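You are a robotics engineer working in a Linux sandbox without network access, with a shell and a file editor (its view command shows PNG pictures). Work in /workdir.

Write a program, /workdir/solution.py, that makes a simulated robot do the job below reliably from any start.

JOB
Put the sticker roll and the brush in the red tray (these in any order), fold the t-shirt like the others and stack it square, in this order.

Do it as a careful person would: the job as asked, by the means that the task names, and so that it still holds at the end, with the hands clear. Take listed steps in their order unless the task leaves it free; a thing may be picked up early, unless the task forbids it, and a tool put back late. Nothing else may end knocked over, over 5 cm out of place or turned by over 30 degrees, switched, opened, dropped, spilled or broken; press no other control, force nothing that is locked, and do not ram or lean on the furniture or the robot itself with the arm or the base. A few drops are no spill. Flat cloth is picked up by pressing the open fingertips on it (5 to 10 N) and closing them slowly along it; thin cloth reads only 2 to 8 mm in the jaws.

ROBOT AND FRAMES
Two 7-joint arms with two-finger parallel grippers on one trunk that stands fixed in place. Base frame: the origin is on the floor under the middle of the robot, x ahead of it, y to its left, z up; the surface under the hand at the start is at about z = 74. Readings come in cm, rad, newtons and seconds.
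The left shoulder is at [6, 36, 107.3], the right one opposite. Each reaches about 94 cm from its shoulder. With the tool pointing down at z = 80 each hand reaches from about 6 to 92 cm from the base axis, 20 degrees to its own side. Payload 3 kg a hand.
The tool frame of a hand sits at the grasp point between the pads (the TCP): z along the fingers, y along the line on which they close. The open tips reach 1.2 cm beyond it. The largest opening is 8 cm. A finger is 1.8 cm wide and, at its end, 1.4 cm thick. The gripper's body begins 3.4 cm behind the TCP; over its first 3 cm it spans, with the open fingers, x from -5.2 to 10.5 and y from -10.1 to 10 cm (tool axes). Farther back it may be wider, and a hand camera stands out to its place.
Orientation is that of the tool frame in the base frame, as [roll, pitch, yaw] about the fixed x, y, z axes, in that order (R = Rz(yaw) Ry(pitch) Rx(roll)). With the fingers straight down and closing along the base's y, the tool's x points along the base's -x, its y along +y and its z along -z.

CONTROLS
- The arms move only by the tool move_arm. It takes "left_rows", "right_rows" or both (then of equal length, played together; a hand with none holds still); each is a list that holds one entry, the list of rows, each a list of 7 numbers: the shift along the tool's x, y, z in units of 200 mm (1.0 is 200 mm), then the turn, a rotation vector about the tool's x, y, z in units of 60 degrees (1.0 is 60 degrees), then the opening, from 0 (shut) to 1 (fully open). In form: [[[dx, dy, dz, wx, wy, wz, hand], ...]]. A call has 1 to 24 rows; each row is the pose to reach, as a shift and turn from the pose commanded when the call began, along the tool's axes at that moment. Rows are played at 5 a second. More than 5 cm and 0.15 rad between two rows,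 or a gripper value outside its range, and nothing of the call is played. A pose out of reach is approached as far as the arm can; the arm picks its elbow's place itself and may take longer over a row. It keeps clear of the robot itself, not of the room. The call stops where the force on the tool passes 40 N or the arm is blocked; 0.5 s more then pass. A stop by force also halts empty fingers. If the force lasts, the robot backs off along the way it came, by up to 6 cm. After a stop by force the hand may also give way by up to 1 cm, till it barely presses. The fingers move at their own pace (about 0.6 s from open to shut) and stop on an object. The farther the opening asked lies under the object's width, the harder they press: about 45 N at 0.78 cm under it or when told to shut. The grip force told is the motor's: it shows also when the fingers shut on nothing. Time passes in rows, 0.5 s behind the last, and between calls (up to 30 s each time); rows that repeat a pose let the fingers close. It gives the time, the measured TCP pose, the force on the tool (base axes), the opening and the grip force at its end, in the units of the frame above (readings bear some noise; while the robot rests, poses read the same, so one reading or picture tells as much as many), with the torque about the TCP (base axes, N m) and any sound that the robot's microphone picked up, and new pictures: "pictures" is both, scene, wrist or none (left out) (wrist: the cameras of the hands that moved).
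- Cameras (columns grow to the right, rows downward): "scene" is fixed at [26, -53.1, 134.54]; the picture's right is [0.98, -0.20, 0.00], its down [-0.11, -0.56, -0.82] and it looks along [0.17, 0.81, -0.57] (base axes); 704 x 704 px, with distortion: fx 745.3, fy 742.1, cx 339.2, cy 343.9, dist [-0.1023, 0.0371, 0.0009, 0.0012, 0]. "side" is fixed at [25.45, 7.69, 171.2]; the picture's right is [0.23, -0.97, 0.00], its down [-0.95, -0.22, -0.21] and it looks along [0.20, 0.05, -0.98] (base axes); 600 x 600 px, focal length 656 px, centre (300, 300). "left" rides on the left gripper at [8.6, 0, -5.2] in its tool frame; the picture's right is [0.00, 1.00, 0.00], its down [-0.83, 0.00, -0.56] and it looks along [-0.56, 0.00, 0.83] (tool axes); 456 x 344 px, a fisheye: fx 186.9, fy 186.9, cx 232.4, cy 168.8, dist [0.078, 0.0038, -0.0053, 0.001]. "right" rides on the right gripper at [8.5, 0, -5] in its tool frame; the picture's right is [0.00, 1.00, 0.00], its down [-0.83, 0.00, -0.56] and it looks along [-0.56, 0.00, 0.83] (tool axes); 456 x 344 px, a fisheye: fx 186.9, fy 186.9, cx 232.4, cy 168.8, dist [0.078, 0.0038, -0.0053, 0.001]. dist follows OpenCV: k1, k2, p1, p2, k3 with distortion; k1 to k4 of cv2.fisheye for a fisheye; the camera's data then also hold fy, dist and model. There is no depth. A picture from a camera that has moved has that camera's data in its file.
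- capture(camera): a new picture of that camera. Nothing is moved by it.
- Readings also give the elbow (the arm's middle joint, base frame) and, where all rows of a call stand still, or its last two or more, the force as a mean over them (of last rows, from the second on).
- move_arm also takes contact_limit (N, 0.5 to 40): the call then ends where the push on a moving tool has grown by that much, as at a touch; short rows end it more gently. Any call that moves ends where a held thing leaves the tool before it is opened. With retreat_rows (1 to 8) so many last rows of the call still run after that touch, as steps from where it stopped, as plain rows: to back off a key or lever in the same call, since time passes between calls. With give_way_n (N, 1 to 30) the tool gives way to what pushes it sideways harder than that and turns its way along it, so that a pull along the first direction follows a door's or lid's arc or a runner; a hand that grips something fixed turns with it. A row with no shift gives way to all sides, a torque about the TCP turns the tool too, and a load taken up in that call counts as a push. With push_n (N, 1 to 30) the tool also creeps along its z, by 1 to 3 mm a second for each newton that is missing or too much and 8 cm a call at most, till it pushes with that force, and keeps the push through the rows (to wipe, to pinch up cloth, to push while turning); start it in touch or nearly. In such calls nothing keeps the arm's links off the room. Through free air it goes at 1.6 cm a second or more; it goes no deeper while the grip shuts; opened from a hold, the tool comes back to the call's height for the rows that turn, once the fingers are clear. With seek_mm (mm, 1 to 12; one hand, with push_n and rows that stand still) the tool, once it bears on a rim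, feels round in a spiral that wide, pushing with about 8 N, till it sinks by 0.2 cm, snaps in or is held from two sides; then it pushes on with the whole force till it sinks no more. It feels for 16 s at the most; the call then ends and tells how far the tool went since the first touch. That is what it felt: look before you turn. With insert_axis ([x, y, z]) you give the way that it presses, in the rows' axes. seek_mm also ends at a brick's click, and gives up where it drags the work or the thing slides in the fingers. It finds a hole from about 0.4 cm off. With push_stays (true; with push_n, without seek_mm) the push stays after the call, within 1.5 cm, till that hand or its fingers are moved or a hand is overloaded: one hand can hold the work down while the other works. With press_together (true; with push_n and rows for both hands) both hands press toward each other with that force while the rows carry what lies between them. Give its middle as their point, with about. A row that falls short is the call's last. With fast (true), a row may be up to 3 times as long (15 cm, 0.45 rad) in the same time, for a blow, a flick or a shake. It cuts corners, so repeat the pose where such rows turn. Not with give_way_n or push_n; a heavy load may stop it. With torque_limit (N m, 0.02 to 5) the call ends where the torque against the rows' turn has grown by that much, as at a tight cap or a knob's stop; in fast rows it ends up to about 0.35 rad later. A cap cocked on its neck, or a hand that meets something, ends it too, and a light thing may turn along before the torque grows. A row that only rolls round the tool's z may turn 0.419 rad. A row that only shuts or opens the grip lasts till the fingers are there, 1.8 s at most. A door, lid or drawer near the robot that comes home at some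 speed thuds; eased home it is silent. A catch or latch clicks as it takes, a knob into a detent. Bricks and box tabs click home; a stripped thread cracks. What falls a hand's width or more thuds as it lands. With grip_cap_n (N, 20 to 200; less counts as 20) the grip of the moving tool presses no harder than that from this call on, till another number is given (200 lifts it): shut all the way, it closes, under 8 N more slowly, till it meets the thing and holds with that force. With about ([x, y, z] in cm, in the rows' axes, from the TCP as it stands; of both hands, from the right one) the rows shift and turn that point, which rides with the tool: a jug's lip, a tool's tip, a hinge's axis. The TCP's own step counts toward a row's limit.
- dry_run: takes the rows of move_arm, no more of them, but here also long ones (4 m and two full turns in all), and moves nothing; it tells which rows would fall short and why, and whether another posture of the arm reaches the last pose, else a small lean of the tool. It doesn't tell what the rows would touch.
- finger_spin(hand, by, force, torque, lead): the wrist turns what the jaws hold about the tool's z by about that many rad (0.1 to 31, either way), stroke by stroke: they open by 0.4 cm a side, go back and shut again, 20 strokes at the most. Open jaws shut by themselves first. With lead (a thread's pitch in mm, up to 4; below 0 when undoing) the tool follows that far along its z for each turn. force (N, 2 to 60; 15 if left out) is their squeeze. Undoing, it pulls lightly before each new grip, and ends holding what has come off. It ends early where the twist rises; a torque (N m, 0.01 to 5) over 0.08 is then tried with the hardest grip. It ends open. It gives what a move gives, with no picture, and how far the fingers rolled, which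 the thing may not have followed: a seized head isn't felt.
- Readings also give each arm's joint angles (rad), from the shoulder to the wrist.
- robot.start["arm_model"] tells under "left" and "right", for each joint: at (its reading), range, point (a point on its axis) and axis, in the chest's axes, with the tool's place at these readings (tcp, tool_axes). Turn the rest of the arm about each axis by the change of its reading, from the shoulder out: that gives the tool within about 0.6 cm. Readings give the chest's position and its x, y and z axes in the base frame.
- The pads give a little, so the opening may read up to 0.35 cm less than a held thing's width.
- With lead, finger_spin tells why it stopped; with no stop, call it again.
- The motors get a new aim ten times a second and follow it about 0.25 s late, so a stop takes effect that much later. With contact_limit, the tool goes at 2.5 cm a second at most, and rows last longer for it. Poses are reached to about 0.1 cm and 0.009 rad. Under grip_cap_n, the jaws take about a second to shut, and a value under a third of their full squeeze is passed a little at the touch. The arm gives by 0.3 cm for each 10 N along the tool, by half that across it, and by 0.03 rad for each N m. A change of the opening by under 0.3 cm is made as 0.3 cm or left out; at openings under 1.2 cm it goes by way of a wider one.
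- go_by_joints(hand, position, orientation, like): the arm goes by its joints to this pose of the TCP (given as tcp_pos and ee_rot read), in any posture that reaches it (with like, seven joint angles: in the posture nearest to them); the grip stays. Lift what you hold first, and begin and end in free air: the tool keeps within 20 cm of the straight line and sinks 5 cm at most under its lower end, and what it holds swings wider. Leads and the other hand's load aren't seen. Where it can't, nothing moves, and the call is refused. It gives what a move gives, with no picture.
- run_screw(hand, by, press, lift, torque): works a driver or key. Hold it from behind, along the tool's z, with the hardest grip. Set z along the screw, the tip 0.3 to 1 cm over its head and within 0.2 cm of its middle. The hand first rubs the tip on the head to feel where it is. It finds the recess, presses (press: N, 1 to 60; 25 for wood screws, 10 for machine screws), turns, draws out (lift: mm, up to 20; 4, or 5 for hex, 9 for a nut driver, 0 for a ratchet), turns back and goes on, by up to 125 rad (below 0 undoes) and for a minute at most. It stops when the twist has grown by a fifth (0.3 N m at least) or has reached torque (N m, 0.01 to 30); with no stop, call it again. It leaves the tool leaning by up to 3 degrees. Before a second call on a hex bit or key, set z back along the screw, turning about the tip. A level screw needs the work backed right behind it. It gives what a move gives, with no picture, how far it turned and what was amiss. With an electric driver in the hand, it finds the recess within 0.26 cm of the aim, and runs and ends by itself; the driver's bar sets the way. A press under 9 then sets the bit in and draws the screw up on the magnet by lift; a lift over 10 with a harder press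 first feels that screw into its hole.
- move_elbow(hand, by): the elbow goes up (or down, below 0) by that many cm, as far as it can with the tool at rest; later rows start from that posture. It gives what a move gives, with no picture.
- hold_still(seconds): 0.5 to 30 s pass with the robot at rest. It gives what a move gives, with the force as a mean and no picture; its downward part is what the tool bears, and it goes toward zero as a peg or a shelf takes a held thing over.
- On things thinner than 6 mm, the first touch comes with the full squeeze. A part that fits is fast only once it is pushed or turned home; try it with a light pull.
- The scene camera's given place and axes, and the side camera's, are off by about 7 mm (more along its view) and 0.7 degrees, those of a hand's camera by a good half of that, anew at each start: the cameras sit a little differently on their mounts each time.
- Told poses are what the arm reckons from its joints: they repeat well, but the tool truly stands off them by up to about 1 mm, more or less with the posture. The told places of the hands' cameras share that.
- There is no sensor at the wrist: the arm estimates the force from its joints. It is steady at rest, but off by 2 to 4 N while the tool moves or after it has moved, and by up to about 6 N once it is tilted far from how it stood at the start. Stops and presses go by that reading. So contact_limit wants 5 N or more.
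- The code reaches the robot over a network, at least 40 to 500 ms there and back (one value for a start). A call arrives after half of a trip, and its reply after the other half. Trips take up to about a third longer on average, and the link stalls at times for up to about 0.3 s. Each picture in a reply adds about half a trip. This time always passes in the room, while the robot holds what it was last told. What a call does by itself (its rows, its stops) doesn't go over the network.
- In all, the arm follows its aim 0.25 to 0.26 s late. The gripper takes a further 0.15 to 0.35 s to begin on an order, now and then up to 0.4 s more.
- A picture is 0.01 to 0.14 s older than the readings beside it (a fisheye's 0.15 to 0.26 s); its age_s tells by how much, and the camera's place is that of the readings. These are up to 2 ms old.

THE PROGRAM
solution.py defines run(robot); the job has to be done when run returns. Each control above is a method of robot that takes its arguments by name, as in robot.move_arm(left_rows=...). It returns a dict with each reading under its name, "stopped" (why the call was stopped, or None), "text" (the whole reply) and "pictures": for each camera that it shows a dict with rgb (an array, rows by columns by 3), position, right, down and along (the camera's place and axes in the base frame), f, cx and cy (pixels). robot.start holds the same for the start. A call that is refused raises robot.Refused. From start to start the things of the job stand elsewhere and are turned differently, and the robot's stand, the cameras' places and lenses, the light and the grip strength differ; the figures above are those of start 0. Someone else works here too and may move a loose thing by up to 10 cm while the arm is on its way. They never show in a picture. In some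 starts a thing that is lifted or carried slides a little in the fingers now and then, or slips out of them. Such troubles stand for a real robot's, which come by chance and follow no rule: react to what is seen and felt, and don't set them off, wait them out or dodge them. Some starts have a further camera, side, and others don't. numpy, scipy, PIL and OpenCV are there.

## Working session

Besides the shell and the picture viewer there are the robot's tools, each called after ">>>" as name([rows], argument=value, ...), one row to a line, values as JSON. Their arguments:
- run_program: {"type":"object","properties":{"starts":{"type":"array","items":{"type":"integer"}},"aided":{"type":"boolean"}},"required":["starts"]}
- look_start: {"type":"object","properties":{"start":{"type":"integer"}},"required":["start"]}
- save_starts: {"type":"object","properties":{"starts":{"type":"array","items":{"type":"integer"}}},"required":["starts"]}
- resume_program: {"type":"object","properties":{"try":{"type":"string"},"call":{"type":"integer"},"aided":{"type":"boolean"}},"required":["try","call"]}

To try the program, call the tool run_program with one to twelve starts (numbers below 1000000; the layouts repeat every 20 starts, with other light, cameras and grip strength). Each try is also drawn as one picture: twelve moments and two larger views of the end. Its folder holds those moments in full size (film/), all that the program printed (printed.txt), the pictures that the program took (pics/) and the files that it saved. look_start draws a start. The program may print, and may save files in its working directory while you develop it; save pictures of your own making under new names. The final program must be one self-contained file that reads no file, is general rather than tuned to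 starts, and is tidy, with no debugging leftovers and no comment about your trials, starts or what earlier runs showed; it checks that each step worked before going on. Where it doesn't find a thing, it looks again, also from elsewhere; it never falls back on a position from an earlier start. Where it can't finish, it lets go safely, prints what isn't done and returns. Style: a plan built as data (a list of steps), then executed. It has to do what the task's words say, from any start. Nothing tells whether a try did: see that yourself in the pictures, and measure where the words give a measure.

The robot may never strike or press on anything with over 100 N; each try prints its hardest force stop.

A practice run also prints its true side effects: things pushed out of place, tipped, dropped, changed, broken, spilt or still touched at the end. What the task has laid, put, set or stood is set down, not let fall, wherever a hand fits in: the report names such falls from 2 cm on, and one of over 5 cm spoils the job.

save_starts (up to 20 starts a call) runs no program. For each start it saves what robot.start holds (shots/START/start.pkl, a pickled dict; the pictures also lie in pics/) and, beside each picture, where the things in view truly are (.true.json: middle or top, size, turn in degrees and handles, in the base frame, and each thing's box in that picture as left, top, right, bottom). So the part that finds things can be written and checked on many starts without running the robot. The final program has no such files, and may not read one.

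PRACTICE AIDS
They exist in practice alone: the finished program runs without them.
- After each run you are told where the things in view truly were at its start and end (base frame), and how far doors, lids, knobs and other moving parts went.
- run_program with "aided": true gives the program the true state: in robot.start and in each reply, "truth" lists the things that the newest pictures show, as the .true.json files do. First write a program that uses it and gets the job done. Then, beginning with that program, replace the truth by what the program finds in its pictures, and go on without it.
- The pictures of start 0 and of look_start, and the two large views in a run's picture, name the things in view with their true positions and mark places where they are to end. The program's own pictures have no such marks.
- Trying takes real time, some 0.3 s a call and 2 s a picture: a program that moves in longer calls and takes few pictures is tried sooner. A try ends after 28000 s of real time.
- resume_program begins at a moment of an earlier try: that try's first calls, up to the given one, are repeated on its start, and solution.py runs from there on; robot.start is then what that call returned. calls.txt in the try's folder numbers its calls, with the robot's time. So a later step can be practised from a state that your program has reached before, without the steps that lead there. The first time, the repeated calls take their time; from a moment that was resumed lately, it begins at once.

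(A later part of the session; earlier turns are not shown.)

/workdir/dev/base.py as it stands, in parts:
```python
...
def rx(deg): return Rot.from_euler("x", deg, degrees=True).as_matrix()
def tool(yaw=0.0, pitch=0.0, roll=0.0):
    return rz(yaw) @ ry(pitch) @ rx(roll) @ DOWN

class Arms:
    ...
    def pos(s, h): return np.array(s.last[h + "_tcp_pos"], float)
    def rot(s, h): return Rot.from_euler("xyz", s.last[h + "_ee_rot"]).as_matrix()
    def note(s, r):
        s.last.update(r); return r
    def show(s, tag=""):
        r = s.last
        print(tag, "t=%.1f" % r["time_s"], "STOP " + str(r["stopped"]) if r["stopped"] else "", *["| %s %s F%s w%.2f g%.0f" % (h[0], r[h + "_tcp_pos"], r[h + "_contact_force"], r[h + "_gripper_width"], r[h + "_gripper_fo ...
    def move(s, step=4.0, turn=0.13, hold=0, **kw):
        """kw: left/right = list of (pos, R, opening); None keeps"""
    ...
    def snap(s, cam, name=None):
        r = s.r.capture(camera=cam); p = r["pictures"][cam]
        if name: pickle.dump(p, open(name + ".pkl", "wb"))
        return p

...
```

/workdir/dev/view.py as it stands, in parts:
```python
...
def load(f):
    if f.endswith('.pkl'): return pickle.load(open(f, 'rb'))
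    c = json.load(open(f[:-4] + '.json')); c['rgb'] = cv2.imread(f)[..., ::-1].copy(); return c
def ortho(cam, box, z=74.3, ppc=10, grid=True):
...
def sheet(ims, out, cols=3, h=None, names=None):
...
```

View /workdir/v/a.jpg

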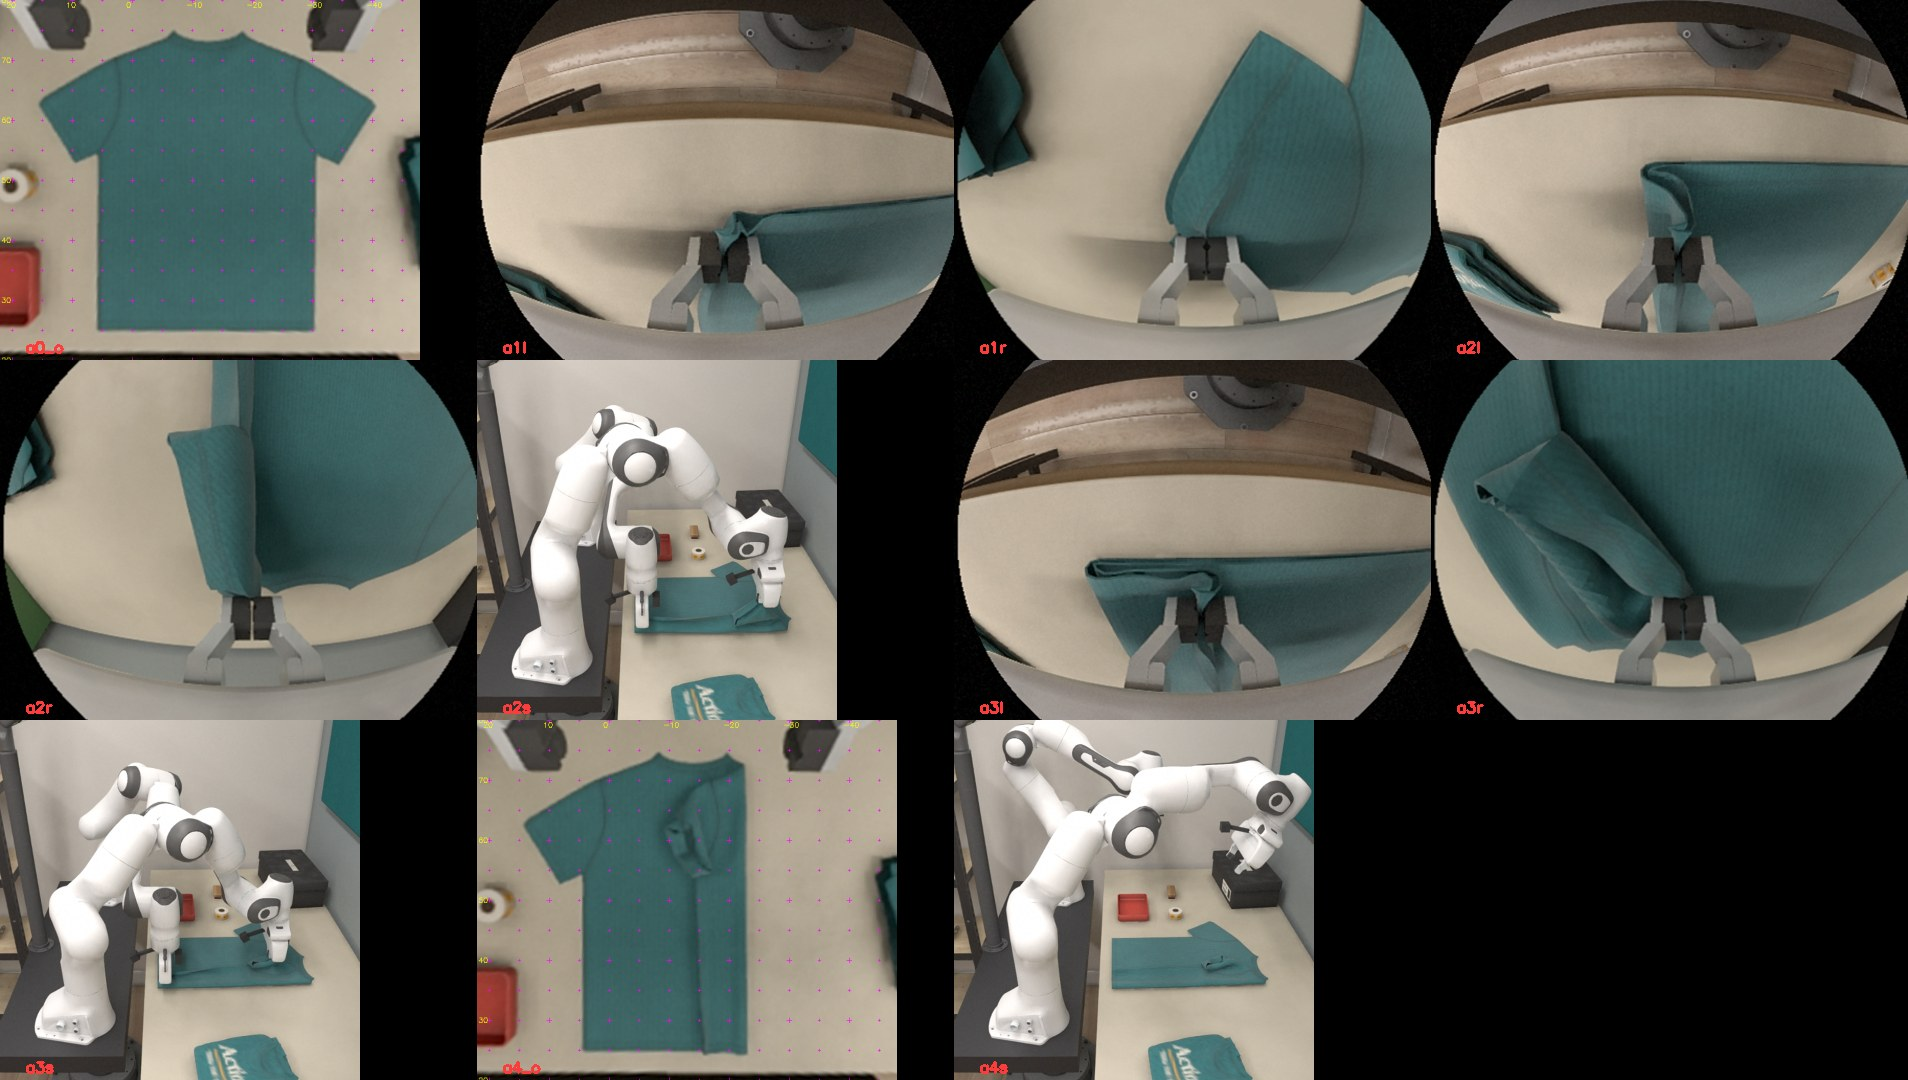

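```bash
cd /workdir; cat >> dev/base.py <<'EOF'

def pinch2(A, spots, push=7, z=74.0, thick=0.3, rows=7):
    """spots: hand -> (centre xy, R, opening cm, shift xy while closing)"""
    A.move(**{h: [((*p, z + 5), R, o / 8), ((*p, z + 2.6 + thick), R, o / 8), ((*p, z + 1.7 + thick), R, o / 8), ((*p, z + 1.3 + thick), R, o / 8)] for h, (p, R, o, s) in spots.items()}); A.show("near")
    A.note(A.r.move_arm(**{h + "_rows": [[[0, 0, 0, 0, 0, 0, o / 8]] * 4] for h, (p, R, o, s) in spots.items()}, push_n=push)); A.show("pressed")
    kw = {}
    for h, (p, R, o, s) in spots.items():
        d = R.T @ np.array([*s, 0.0]) / 20
        kw[h + "_rows"] = [[[*map(float, d * min(1, max(0, k - 1) / rows)), 0, 0, 0, max(0, o / 8 * (1 - k / rows))] for k in range(1, rows + 3)]]
    A.note(A.r.move_arm(**kw, push_n=push)); A.show("shut")
    for h in spots: A.open[h] = 0
EOF
cat > dev/e3.py <<'EOF'
def side(A, X0, Y0, sg, t=0.5, yaw=31, tilt=0, op=2.6, inset=2.0, tag="", half=10.4, k=0.85):
    tip, low = np.array([38.3, 27.5]), np.array([28.2, 21.6]); n = np.array([-0.51, 0.86])
    n2 = np.array([-np.sin(np.radians(yaw)), np.cos(np.radians(yaw))])
    W = lambda q: np.array([X0 + q[0], Y0 + sg * q[1]])
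    D = lambda q: np.array([q[0], sg * q[1]])
    g = {"right": (low + t * (tip - low) - inset * n, n2, yaw), "left": (np.array([2.6, 18.2 - inset]), np.array([0, 1.0]), 0)}
    A.move(**{h: ((*W(q), 88), tool(sg * y), op / 8) for h, (q, nn, y) in g.items()})
    pinch2(A, {h: (W(q), tool(sg * y), op, D(-nn * op / 2)) for h, (q, nn, y) in g.items()})
    A.snap("right", tag + "1r")
    ways = {}; off = {}
    for h, (q, nn, y) in g.items():
        q = q - nn * op / 2; r = q[1] - half; w = []
        for a in range(15, 181, 15):
            f = a / 180
            v = half + r * np.cos(np.radians(a)) + 0.6 * f
            zt = 74.3 + k * r * np.sin(np.radians(a)) + 0.9 * f
            R = rx(sg * tilt * f) @ tool(sg * y * (1 - 2 * f))
            w.append((np.array([*W((q[0], v)), zt]) - 1.2 * R[:, 2], R, 0))
        ways[h] = w
        d = np.array([*D((nn[0], -nn[1])), 0])
        off[h] = [(w[-1][0] + 2 * d, None, None), (w[-1][0] + 5 * d, None, None), (w[-1][0] + 6 * d + [0, 0, 8], None, None)]
    A.move(step=3, **{h: w[:7] for h, w in ways.items()}); A.snap("right", tag + "2r")
    A.move(step=2, **{h: w[7:] for h, w in ways.items()}); A.show("down")
    A.snap("right", tag + "3r")
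    A.move(left=(None, None, 0.4), right=(None, None, 0.4))
    A.move(step=2, **off); A.show("off")
    A.move(right=((X0+36,Y0,106), tool(0,34),1), left=((X0+2,Y0+25,92), tool(0,0),1)); A.show()
    A.snap("right", tag + "4_o")

def run(robot):
    A = Arms(robot)
    X0 = 24.9
    Y0, va, vb = {55.5: (-13, dict(), dict(tilt=18)), 59.5: (-23, dict(t=.68), dict(yaw=0, inset=1.6)), 60.5: (-18, dict(inset=1.0, op=3.2), dict(inset=1.4, op=2.0, t=.35))}[round(robot.start["left_tcp_pos"][0], 1)]
    side(A, X0, Y0, -1, tag="a", **va)
    side(A, X0, Y0, 1, tag="b", **vb)
EOF
cat dev/base.py dev/e3.py > solution.py; which gcc cc g++ clang
```

```text
which: no gcc in (/usr/local/sbin:/usr/local/bin:/usr/sbin:/usr/bin:/sbin:/bin)
which: no cc in (/usr/local/sbin:/usr/local/bin:/usr/sbin:/usr/bin:/sbin:/bin)
which: no g++ in (/usr/local/sbin:/usr/local/bin:/usr/sbin:/usr/bin:/sbin:/bin)
which: no clang in (/usr/local/sbin:/usr/local/bin:/usr/sbin:/usr/bin:/sbin:/bin)
```

>>> run_program(starts=[13,12,15])

```text
start 13: the program ran to its end; ended at 54 s after 26 calls; force stops 0; side effects: none; picture: runs/004_start13/film.png
truly, at the start (base frame, cm): sticker roll middle [49.3, 17.8, 75.5], turned 119.0 degrees; red tray top [33.0, 23.0, 74.4], turned 90.0 degrees; brush middle [49.6, 35.6, 75.2], turned 87.0 degrees; teal t-shirt middle [50.9, -13.0, 74.2], its own corners (two of the hem, then the upper outer ends) [[24.9, -31.2, 74.2], [24.9, 5.2, 74.3], [63.6, 14.5, 74.3], [63.6, -40.4, 74.3]], the middle of its top edge [73.3, -13.0, 74.2], 100% lying open; box lid middle [81.0, 39.0, 84.2], turned -86.0 degrees; shoe box middle [81.0, 39.0, 79.8], turned -86.0 degrees; red tray middle [33.0, 23.0, 75.5], turned -90.0 degrees
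truly, at the end (base frame, cm): sticker roll middle [49.3, 17.8, 75.5], turned 119.0 degrees; red tray top [33.0, 23.0, 74.4], turned 90.0 degrees; brush middle [49.6, 35.6, 75.2], turned 87.0 degrees; teal t-shirt middle [48.5, -16.5, 74.8], its own corners (two of the hem, then the upper outer ends) [[24.7, -17.2, 75.8], [24.2, -13.6, 76.1], [61.7, -19.6, 77.1], [61.0, -11.5, 74.7]], the middle of its top edge [70.1, -18.1, 74.2], 49% lying open; red tray middle [33.0, 23.0, 75.5], turned -90.0 degrees
near t=8.2  | l [27.46, -29.22, 75.65] F[-0.5, -1.0, -0.2] w2.60 g0 | r [59.18, -35.88, 75.65] F[-2.1, 0.7, 1.8] w2.60 g0
pressed t=10.0  | l [27.45, -29.32, 75.49] F[-0.8, 1.5, 6.5] w2.61 g0 | r [59.13, -35.87, 75.48] F[-2.4, -0.3, 6.8] w2.60 g0
shut t=13.1  | l [27.41, -28.16, 75.52] F[-1.1, -3.0, 7.2] w0.26 g38 | r [59.81, -34.9, 75.48] F[-3.1, -2.1, 5.6] w0.34 g32
down t=20.7  | l [27.6, -19.51, 76.4] F[0.5, 0.4, -0.8] w0.26 g38 | r [59.83, -12.63, 76.39] F[-0.9, -0.5, 1.7] w0.34 g32
off t=26.4  | l [27.45, -13.48, 84.36] F[-1.7, -0.4, -1.7] w3.16 g0 | r [56.76, -7.54, 84.37] F[0.1, 0.4, 0.4] w3.24 g0
 t=29.1  | l [26.84, 11.94, 91.94] F[-0.4, -1.1, -0.5] w7.96 g0 | r [60.93, -13.1, 106.0] F[-2.3, 0.2, -0.9] w8.00 g0
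near t=34.8  | l [27.44, 3.2, 75.61] F[-1.8, -0.6, -0.6] w2.60 g0 | r [59.26, 9.82, 75.62] F[-1.4, -1.1, 2.3] w2.60 g0
pressed t=36.5  | l [27.43, 3.15, 75.47] F[-2.6, -0.1, 7.8] w2.58 g0 | r [59.29, 9.86, 75.5] F[-0.7, 0.0, 5.5] w2.60 g0
shut t=39.6  | l [27.49, 1.99, 75.49] F[-0.1, 2.6, 8.3] w0.34 g35 | r [59.92, 8.91, 75.47] F[-3.3, 2.1, 7.2] w0.29 g36
down t=46.2  | l [27.63, -6.93, 76.33] F[-2.0, -0.6, 0.1] w0.32 g34 | r [59.91, -13.69, 76.36] F[-1.8, 1.1, 2.4] w0.29 g35
off t=51.3  | l [27.45, -12.86, 84.27] F[1.1, 0.4, -4.2] w3.22 g0 | r [56.73, -18.83, 84.23] F[-2.1, 0.6, 0.1] w3.19 g0
 t=53.7  | l [26.87, 12.11, 91.94] F[-0.4, -1.0, -1.1] w8.00 g0 | r [60.94, -13.02, 105.94] F[-2.6, -1.0, -0.3] w7.99 g0

start 12: the program ran to its end; ended at 44 s after 26 calls; force stops 0; side effects: none; picture: runs/004_start12/film.png
truly, at the start (base frame, cm): sticker roll middle [51.1, 10.7, 75.5], turned 172.0 degrees; red tray top [33.0, 13.0, 74.4], turned 90.0 degrees; brush middle [46.0, 20.5, 75.2], turned -118.0 degrees; teal t-shirt middle [50.9, -23.0, 74.2], its own corners (two of the hem, then the upper outer ends) [[24.9, -41.2, 74.2], [24.9, -4.8, 74.3], [63.6, 4.5, 74.3], [63.6, -50.4, 74.3]], the middle of its top edge [73.3, -23.0, 74.2], 100% lying open; box lid middle [81.0, 29.0, 84.2], turned -86.0 degrees; shoe box middle [81.0, 29.0, 79.8], turned -86.0 degrees; red tray middle [33.0, 13.0, 75.5], turned -90.0 degrees
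truly, at the end (base frame, cm): sticker roll middle [51.1, 10.7, 75.5], turned 172.0 degrees; red tray top [33.0, 13.0, 74.4], turned 90.0 degrees; brush middle [46.0, 20.5, 75.2], turned -118.0 degrees; teal t-shirt middle [50.6, -22.4, 74.7], its own corners (two of the hem, then the upper outer ends) [[25.8, -27.0, 76.7], [24.7, -18.7, 75.8], [60.0, -23.5, 77.5], [63.0, -15.9, 75.1]], the middle of its top edge [73.0, -22.6, 74.2], 53% lying open; red tray middle [33.0, 13.0, 75.5], turned -90.0 degrees
near t=7.6  | l [27.44, -39.12, 75.58] F[0.4, 2.0, -0.8] w2.63 g0 | r [61.0, -46.99, 75.61] F[-0.5, -0.6, 0.7] w2.63 g0
pressed t=9.0  | l [27.5, -39.23, 75.45] F[-1.2, 3.8, 8.4] w2.63 g0 | r [61.03, -47.0, 75.47] F[-1.9, -0.3, 7.5] w2.63 g0
shut t=11.8  | l [27.45, -38.06, 75.45] F[-0.7, -0.7, 6.8] w0.48 g14 | r [61.71, -45.88, 75.47] F[-2.0, -2.4, 7.6] w0.33 g20
down t=17.5  | l [27.36, -29.5, 76.41] F[-0.2, -0.2, -1.1] w0.44 g14 | r [61.67, -21.42, 76.53] F[-0.7, -2.0, 0.7] w0.26 g21
off t=21.1  | l [27.51, -23.48, 84.4] F[-0.2, -0.7, -2.8] w3.26 g0 | r [58.53, -16.46, 84.4] F[0.4, -0.5, -2.8] w3.15 g0
 t=23.1  | l [26.9, 1.98, 91.99] F[-0.1, 1.0, -2.7] w7.96 g0 | r [60.89, -23.02, 106.0] F[1.0, 1.8, -2.9] w7.96 g0
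near t=28.7  | l [27.5, -6.37, 75.57] F[0.0, 0.0, -1.2] w2.66 g0 | r [58.9, 0.19, 75.82] F[-0.3, 0.3, -1.2] w2.55 g0
pressed t=30.1  | l [27.5, -6.47, 75.42] F[0.1, 2.0, 7.1] w2.59 g0 | r [59.0, 0.27, 75.44] F[-2.7, -0.8, 8.0] w2.55 g0
shut t=32.7  | l [27.56, -7.75, 75.45] F[0.5, 3.6, 7.6] w0.41 g19 | r [58.97, -0.85, 75.45] F[-1.0, 3.6, 9.8] w0.33 g16
down t=37.4  | l [27.49, -16.9, 76.46] F[0.4, -0.4, 0.2] w0.41 g19 | r [59.0, -23.42, 76.52] F[-0.9, 0.6, 1.4] w0.30 g16
off t=41.5  | l [27.53, -22.94, 84.41] F[-1.2, 1.1, -2.1] w3.18 g0 | r [58.99, -29.51, 84.32] F[-0.4, 0.7, -3.4] w3.22 g0
 t=44.2  | l [26.99, 1.95, 92.05] F[0.7, 0.4, -2.8] w7.99 g0 | r [60.99, -23.25, 105.99] F[1.4, 1.6, -1.4] w7.99 g0

start 15: the program ran to its end; ended at 45 s after 26 calls; force stops 0; side effects: none; picture: runs/004_start15/film.png
truly, at the start (base frame, cm): sticker roll middle [51.8, 13.8, 75.5], turned 76.0 degrees; red tray top [33.0, 18.0, 74.4], turned 90.0 degrees; brush middle [49.1, 23.6, 75.2], turned -79.0 degrees; teal t-shirt middle [50.9, -18.0, 74.2], its own corners (two of the hem, then the upper outer ends) [[24.9, -36.2, 74.2], [24.9, 0.2, 74.3], [63.6, 9.5, 74.3], [63.6, -45.4, 74.3]], the middle of its top edge [73.3, -18.0, 74.2], 100% lying open; box lid middle [81.0, 34.0, 84.2], turned -86.0 degrees; shoe box middle [81.0, 34.0, 79.8], turned -86.0 degrees; red tray middle [33.0, 18.0, 75.5], turned -90.0 degrees
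truly, at the end (base frame, cm): sticker roll middle [51.8, 13.8, 75.5], turned 76.0 degrees; red tray top [33.0, 18.0, 74.4], turned 90.0 degrees; brush middle [49.1, 23.6, 75.2], turned -79.0 degrees; teal t-shirt middle [50.9, -17.2, 74.7], its own corners (two of the hem, then the upper outer ends) [[25.8, -21.2, 75.7], [25.2, -14.6, 75.8], [58.1, -18.9, 78.1], [63.4, -9.8, 74.8]], the middle of its top edge [73.4, -16.7, 74.2], 52% lying open; red tray middle [33.0, 18.0, 75.5], turned -90.0 degrees
near t=7.4  | l [27.54, -35.28, 75.62] F[1.3, -0.2, -0.5] w3.11 g0 | r [58.66, -41.65, 75.59] F[-0.7, -0.1, 1.7] w3.11 g0
pressed t=8.9  | l [27.55, -35.32, 75.46] F[1.8, 1.9, 7.4] w3.15 g1 | r [58.71, -41.65, 75.48] F[-2.2, 0.5, 7.4] w3.11 g0
shut t=11.8  | l [27.51, -33.81, 75.46] F[0.1, -0.9, 7.1] w0.41 g16 | r [59.49, -40.39, 75.45] F[-2.0, -3.1, 5.8] w0.37 g21
down t=17.9  | l [27.55, -23.77, 76.41] F[0.6, 0.8, 0.7] w0.41 g16 | r [59.5, -16.98, 76.47] F[-1.6, -1.6, -0.7] w0.37 g21
off t=21.8  | l [27.41, -17.82, 84.4] F[2.3, 0.2, -0.6] w3.18 g0 | r [56.49, -11.97, 84.36] F[-0.6, -0.4, 0.1] w3.18 g0
 t=23.9  | l [26.99, 6.97, 91.96] F[0.4, 0.2, -1.1] w7.99 g0 | r [60.82, -18.03, 106.09] F[0.7, 0.9, 0.9] w7.96 g0
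near t=28.5  | l [27.56, -1.19, 75.61] F[1.4, 1.2, -0.1] w1.96 g0 | r [57.41, 4.53, 75.56] F[-1.2, -0.9, 0.2] w1.96 g0
pressed t=30.0  | l [27.58, -1.23, 75.45] F[-0.1, 2.2, 8.2] w1.92 g0 | r [57.43, 4.58, 75.43] F[-0.6, -2.5, 6.9] w2.00 g0
shut t=32.9  | l [27.59, -2.19, 75.46] F[1.9, 3.7, 5.1] w0.18 g17 | r [57.95, 3.85, 75.45] F[-2.3, 1.4, 6.7] w0.33 g19
down t=38.4  | l [27.59, -12.44, 76.47] F[1.1, 0.8, -0.2] w0.18 g16 | r [57.92, -18.24, 76.48] F[1.1, -0.5, 3.5] w0.33 g20
off t=42.3  | l [27.47, -18.33, 84.27] F[0.9, 1.0, -1.0] w3.18 g0 | r [54.84, -23.32, 84.41] F[-1.9, -0.1, 0.4] w3.15 g0
 t=44.4  | l [26.95, 7.0, 91.99] F[1.7, 1.3, -0.7] w7.96 g0 | r [60.95, -18.0, 106.0] F[-0.2, -0.9, 0.0] w7.96 g0
```

```bash
cd /workdir; cat > dev/multi.py <<'EOF'
import sys; sys.path.insert(0,'/workdir/dev')
from view import *
# multi.py n_last cols h pattern [box]
runs = sorted(glob.glob('/workdir/runs/*'))[-int(sys.argv[1]):] if sys.argv[1].isdigit() and len(sys.argv[1])<3 else [glob.glob('/workdir/runs/'+r+'*')[0] for r in sys.argv[1].split(',')]
ims=[];names=[]
for run in runs:
    s=int(run.split('start')[1].split('_')[0])%20
    T=[o for f in glob.glob(f'/workdir/shots/{s}/pics/*.true.json') for o in json.load(open(f))['things'] if o['name']=='teal t-shirt'][0]
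    X0,Y0=T['corners'][0][0],T['centre'][1]
    b=eval(sys.argv[5]) if len(sys.argv)>5 else (-4,54,-30,30)
    for f in sorted(sum([glob.glob(run+'/'+p+'.pkl') for p in sys.argv[4].split(',')],[])):
        c=load(f); n=os.path.basename(f)[:-4]
        if '_o' in n: ims.append(ortho(c,(X0+b[0],X0+b[1],Y0+b[2],Y0+b[3])))
        elif '_p' in n:
            p=np.array(c['position']); ims.append(ortho(c,(p[0]-22,p[0]+22,p[1]-22,p[1]+22),z=78.5))
        else: ims.append(np.clip(255*(c['rgb']/255.)**.75,0,255).astype('u1'))
        names.append(os.path.basename(run)[:3]+' '+n)
sheet(ims,'/workdir/v/a.jpg',int(sys.argv[2]),int(sys.argv[3]),names)
EOF
python3 dev/multi.py 3 4 290 '*'
```

```text
(no output)
```

View /workdir/v/a.jpg

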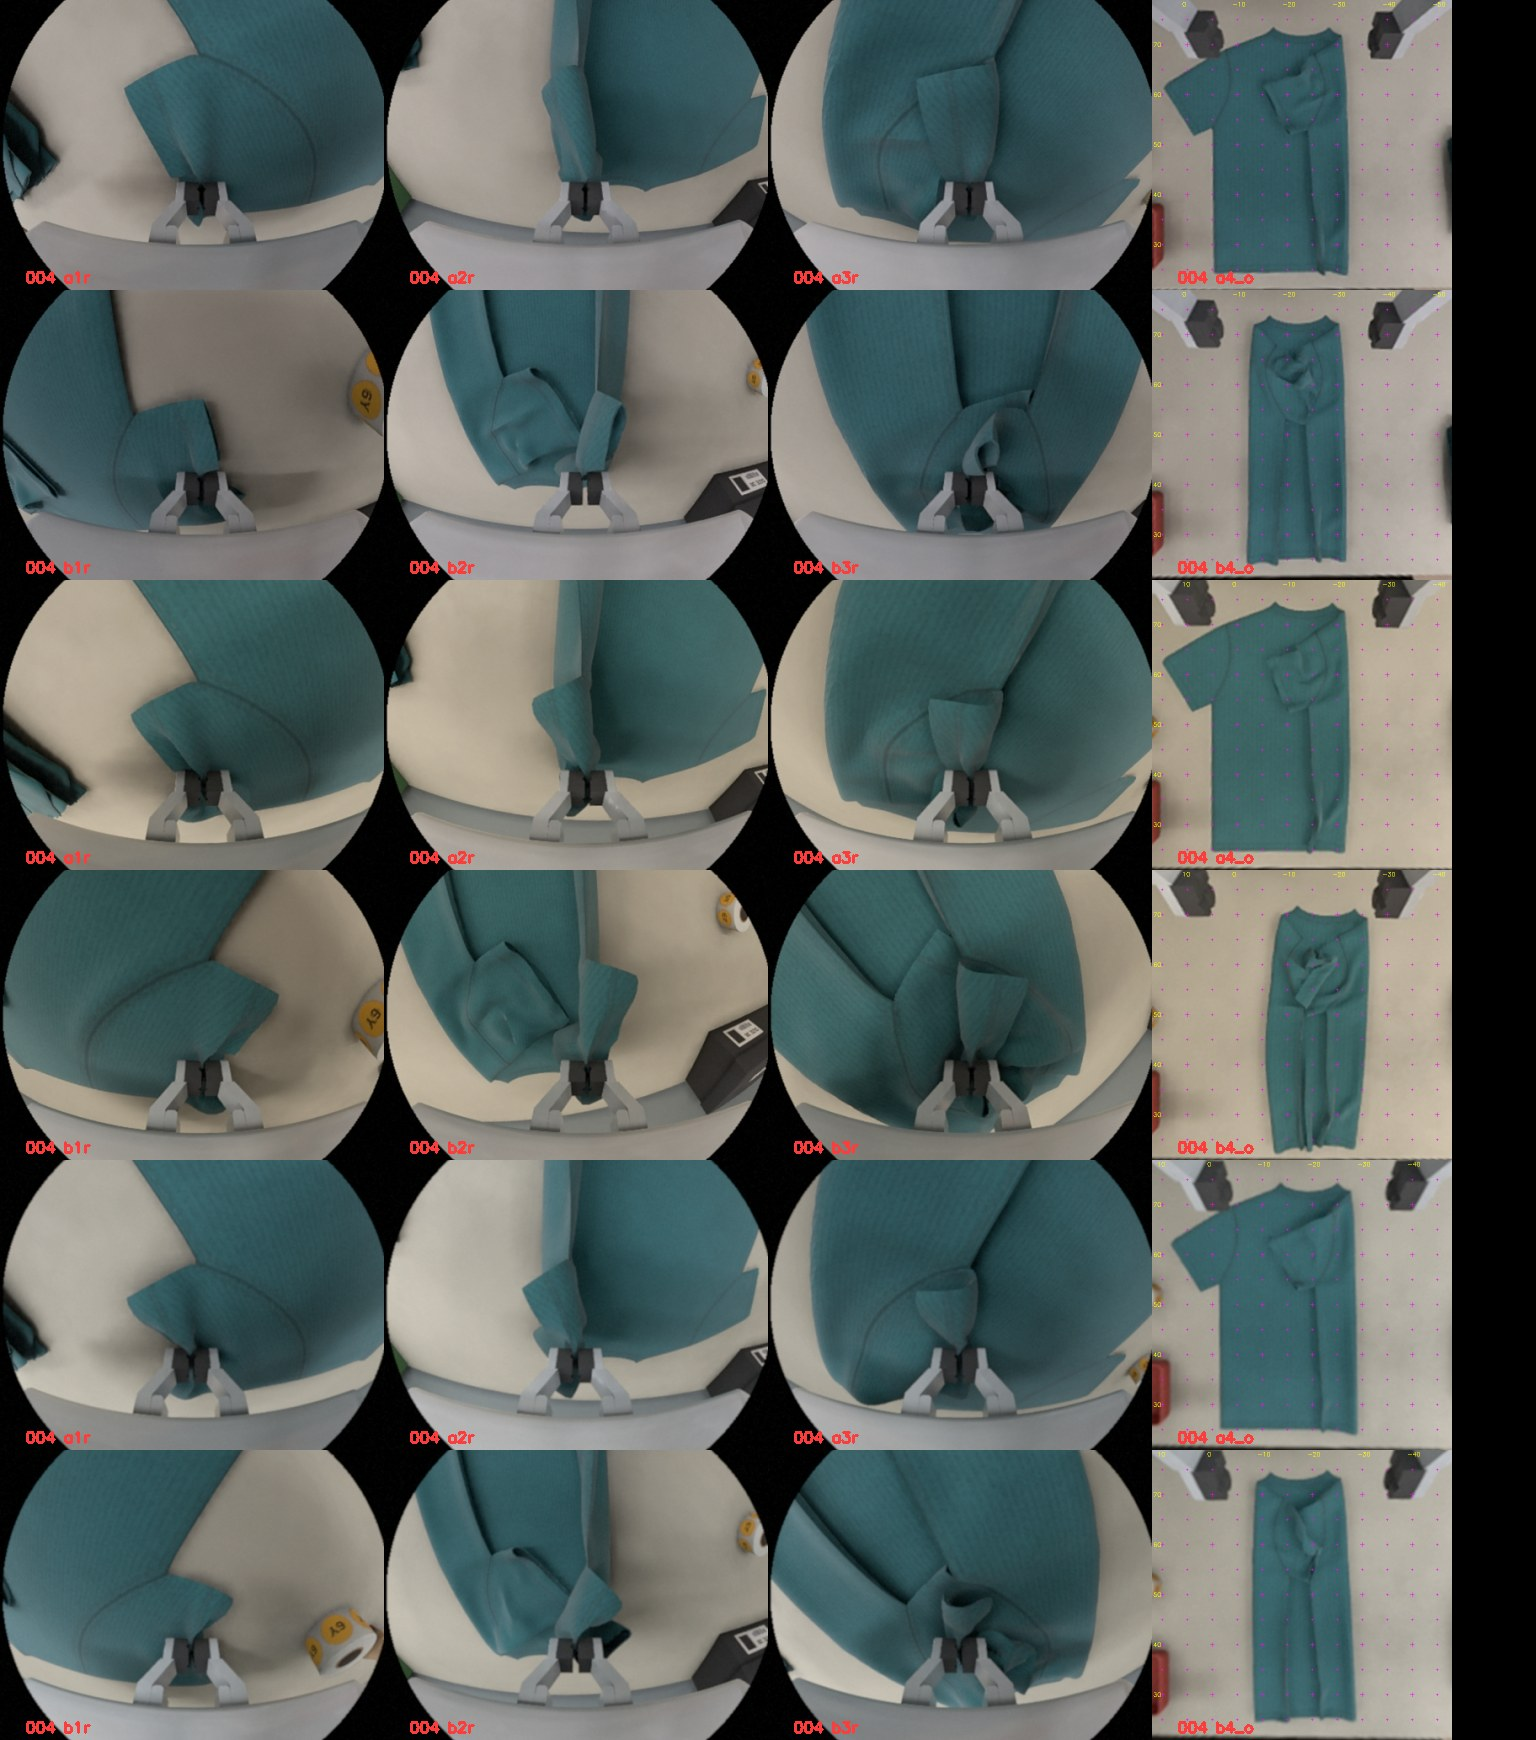

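```bash
cd /workdir; cat > dev/kin.py <<'EOF'
import pickle, numpy as np, sys
sys.path.insert(0,'/workdir/dev')
from base import *
from scipy.optimize import least_squares
M = pickle.load(open('/workdir/shots/0/start.pkl','rb'))['arm_model']
def fk(h, q):
    m = M[h]; R = np.eye(3); t = np.zeros(3); pts=[]
    for p, a, q0, qi in zip(m['point'], m['axis'], m['at'], q):
        p = np.array(p); Ri = Rot.from_rotvec(np.array(a)/np.linalg.norm(a)*(qi-q0)).as_matrix()
        pts.append(R@p+t+[0,0,107.3])
        t = t + R @ (p - Ri @ p); R = R @ Ri
    return R @ np.array(m['tcp']) + t + [0,0,107.3], R @ np.array(m['tool_axes']).T, pts
def ik(h, p, R, q0=None):
    m = M[h]; lo, hi = np.array(m['range']).T; q0 = np.array(m['at']) if q0 is None else q0
    def f(q):
        pp, RR, _ = fk(h, q); return np.r_[pp-p, 20*Rot.from_matrix(RR.T@R).as_rotvec(), 0.02*(q-q0)]
    r = least_squares(f, np.clip(q0,lo+1e-3,hi-1e-3), bounds=(lo,hi)); return r.x, np.linalg.norm(r.fun[:6])
if __name__=='__main__':
    for z in (75.5, 80, 90):
      for tilt in (-30,-15,0,15,30):
        ok=[r for r in list(np.arange(14,34,1.))+list(np.arange(68,92,1.)) if ik('right', np.array([6+r,-36,z]), tool(0,-tilt))[1]<0.05]
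        print(z,'fingers outward by',tilt, min(ok), max(ok))
    print(ik('right',np.array([27,-31.5,75.5]),tool(90)))
EOF
python3 dev/kin.py
cat > dev/e4.py <<'EOF'
def run(robot):
    A = Arms(robot)
    def dry(h, p, R):
        p0, R0 = A.pos(h), A.rot(h)
        r = robot.dry_run(**{h + "_rows": [[[*map(float, R0.T @ (np.array(p) - p0) / 20), *map(float, Rot.from_matrix(R0.T @ R).as_rotvec() / (np.pi / 3)), 1.0]]]})
        return r
    r = dry("right", (27,-31,75.5), tool(90)); print(r)
    for p in [(25,-31,75.5),(29,-31,75.5),(31,-31,75.5),(24,-48,80),(27,-48,80),(30,-48,80)]:
        print(p, dry("right", p, tool(90 if p[2]<78 else -90))["text"][:300])
    r = A.move(right=((52,-52,110), tool(0,34))); p = A.snap("right", "pile_p")
    for t in r.get("truth", []) + A.r.capture(camera="right").get("truth", []):
        if "folded" in t["name"] and t["centre"][2] > 76: print(t["centre"], t["yaw"])
EOF
cat > dev/e4b.py <<'EOF'
def run(robot):
    A = Arms(robot)
    A.move(right=((52,-52,110), tool(0,34))); r = robot.capture(camera="right")
    pickle.dump(r["pictures"]["right"], open("pile_p.pkl", "wb"))
    print([(t["centre"], t["yaw"]) for t in r["truth"] if "folded" in t["name"]])
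EOF
cat dev/base.py dev/e4.py > solution.py
```

```text
75.5 fingers outward by -30 14.0 68.0
75.5 fingers outward by -15 14.0 74.0
75.5 fingers outward by 0 14.0 79.0
75.5 fingers outward by 15 18.0 84.0
75.5 fingers outward by 30 68.0 87.0
80 fingers outward by -30 14.0 69.0
80 fingers outward by -15 20.0 74.0
80 fingers outward by 0 15.0 80.0
80 fingers outward by 15 20.0 85.0
80 fingers outward by 30 26.0 88.0
90 fingers outward by -30 14.0 69.0
90 fingers outward by -15 20.0 74.0
90 fingers outward by 0 26.0 80.0
90 fingers outward by 15 31.0 85.0
90 fingers outward by 30 27.0 89.0
(array([-0.40822089,  0.31727915,  0.22879052,  2.87273392, -2.09228155,
        0.08175438,  0.33251763]), np.float64(0.00022394575178229586))
```

>>> run_program(starts=[12], aided=true)

```text
start 12: the program ran to its end; ended at 3 s after 10 calls; force stops 0; side effects: none; picture: runs/005_start12/film.png
truly, at the start (base frame, cm): sticker roll middle [51.1, 10.7, 75.5], turned 172.0 degrees; red tray top [33.0, 13.0, 74.4], turned 90.0 degrees; brush middle [46.0, 20.5, 75.2], turned -118.0 degrees; teal t-shirt middle [50.9, -23.0, 74.2], its own corners (two of the hem, then the upper outer ends) [[24.9, -41.2, 74.2], [24.9, -4.8, 74.3], [63.6, 4.5, 74.3], [63.6, -50.4, 74.3]], the middle of its top edge [73.3, -23.0, 74.2], 100% lying open; box lid middle [81.0, 29.0, 84.2], turned -86.0 degrees; shoe box middle [81.0, 29.0, 79.8], turned -86.0 degrees; red tray middle [33.0, 13.0, 75.5], turned -90.0 degrees
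truly, at the end (base frame, cm): sticker roll middle [51.1, 10.7, 75.5], turned 172.0 degrees; red tray top [33.0, 13.0, 74.4], turned 90.0 degrees; brush middle [46.0, 20.5, 75.2], turned -118.0 degrees; teal t-shirt middle [50.9, -23.0, 74.2], its own corners (two of the hem, then the upper outer ends) [[24.9, -41.2, 74.2], [24.9, -4.8, 74.3], [63.6, 4.5, 74.3], [63.6, -50.4, 74.3]], the middle of its top edge [73.3, -23.0, 74.2], 100% lying open; box lid middle [81.0, 29.0, 84.2], turned -86.0 degrees; shoe box middle [81.0, 29.0, 79.8], turned -86.0 degrees; folded teal t-shirt middle [41.9, -63.8, 77.1], turned -89.0 degrees; folded teal t-shirt middle [42.7, -63.3, 75.0], turned -91.0 degrees; red tray middle [33.0, 13.0, 75.5], turned -90.0 degrees
{'stopped': None, 'text': 'every row is in reach', 'every row is in reach': '', 'truth': [{'name': 'sticker roll', 'centre': [51.1, 10.7, 75.5], 'size': [5.2, 5.2, 3.0], 'yaw': 172.0, 'tilt': 0, 'foot_top_z': [74.0, 77.0]}, {'name': 'red tray', 'top': [33.0, 13.0, 74.4], 'size': [15.6, 10.6], 'yaw': 90.0}, {'name': 'brush', 'centre': [46.0, 20.5, 75.2], 'size': [8.5, 3.4, 2.4], 'yaw': -118.0, 'tilt': 0, 'foot_top_z': [74.0, 76.4]}, {'name': 'teal t-shirt', 'centre': [50.9, -23.0, 74.2], 'corners': [[24.9, -4.8, 74.3], [24.9, -41.2, 74.2], [63.6, -50.4, 74.3], [63.6, 4.5, 74.3]], 'top_z': 74.8, 'own_corners': [[24.9, -41.2, 74.2], [24.9, -4.8, 74.3], [63.6, 4.5, 74.3], [63.6, -50.4, 74.3]], 'lies_open': 1.0, 'neck': [73.3, -23.0, 74.2]}, {'name': 'box lid', 'centre': [81.0, 29.0, 84.2], 'size': [31.9, 19.9, 3.6], 'yaw': -86.0, 'tilt': 0, 'foot_top_z': [82.4, 86.0]}, {'name': 'shoe box', 'centre': [81.0, 29.0, 79.8], 'size': [31.1, 19.1, 11.6], 'yaw': -86.0, 'tilt': 0, 'foot_top_z': [74.0, 85.6]}, {'name': 'red tray',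 'centre': [33.0, 13.0, 75.5], 'size': [17.0, 12.0, 3.0], 'yaw': -90.0, 'tilt': 0, 'foot_top_z': [74.0, 77.0]}], 'pictures': {}}
(25, -31, 75.5) right hand would fall short: row 1 (row 1: the arm would meet the robot's body; short by 0.9 cm and 0.035 rad; no clear posture reaches the last pose from here; it does with the tool turned by [-0.192, 0.192, 0.0] rad about the base axes)
(29, -31, 75.5) every row is in reach
(31, -31, 75.5) every row is in reach
(24, -48, 80) right hand would fall short: row 1 (row 1: joint 4 at its end (1 is at the shoulder); short by 7.5 cm and 0.244 rad; another posture of the arm reaches the last pose)
(27, -48, 80) every row is in reach
(30, -48, 80) every row is in reach
[41.9, -63.8, 77.1] -89.0
[41.9, -63.8, 77.1] -89.0
```

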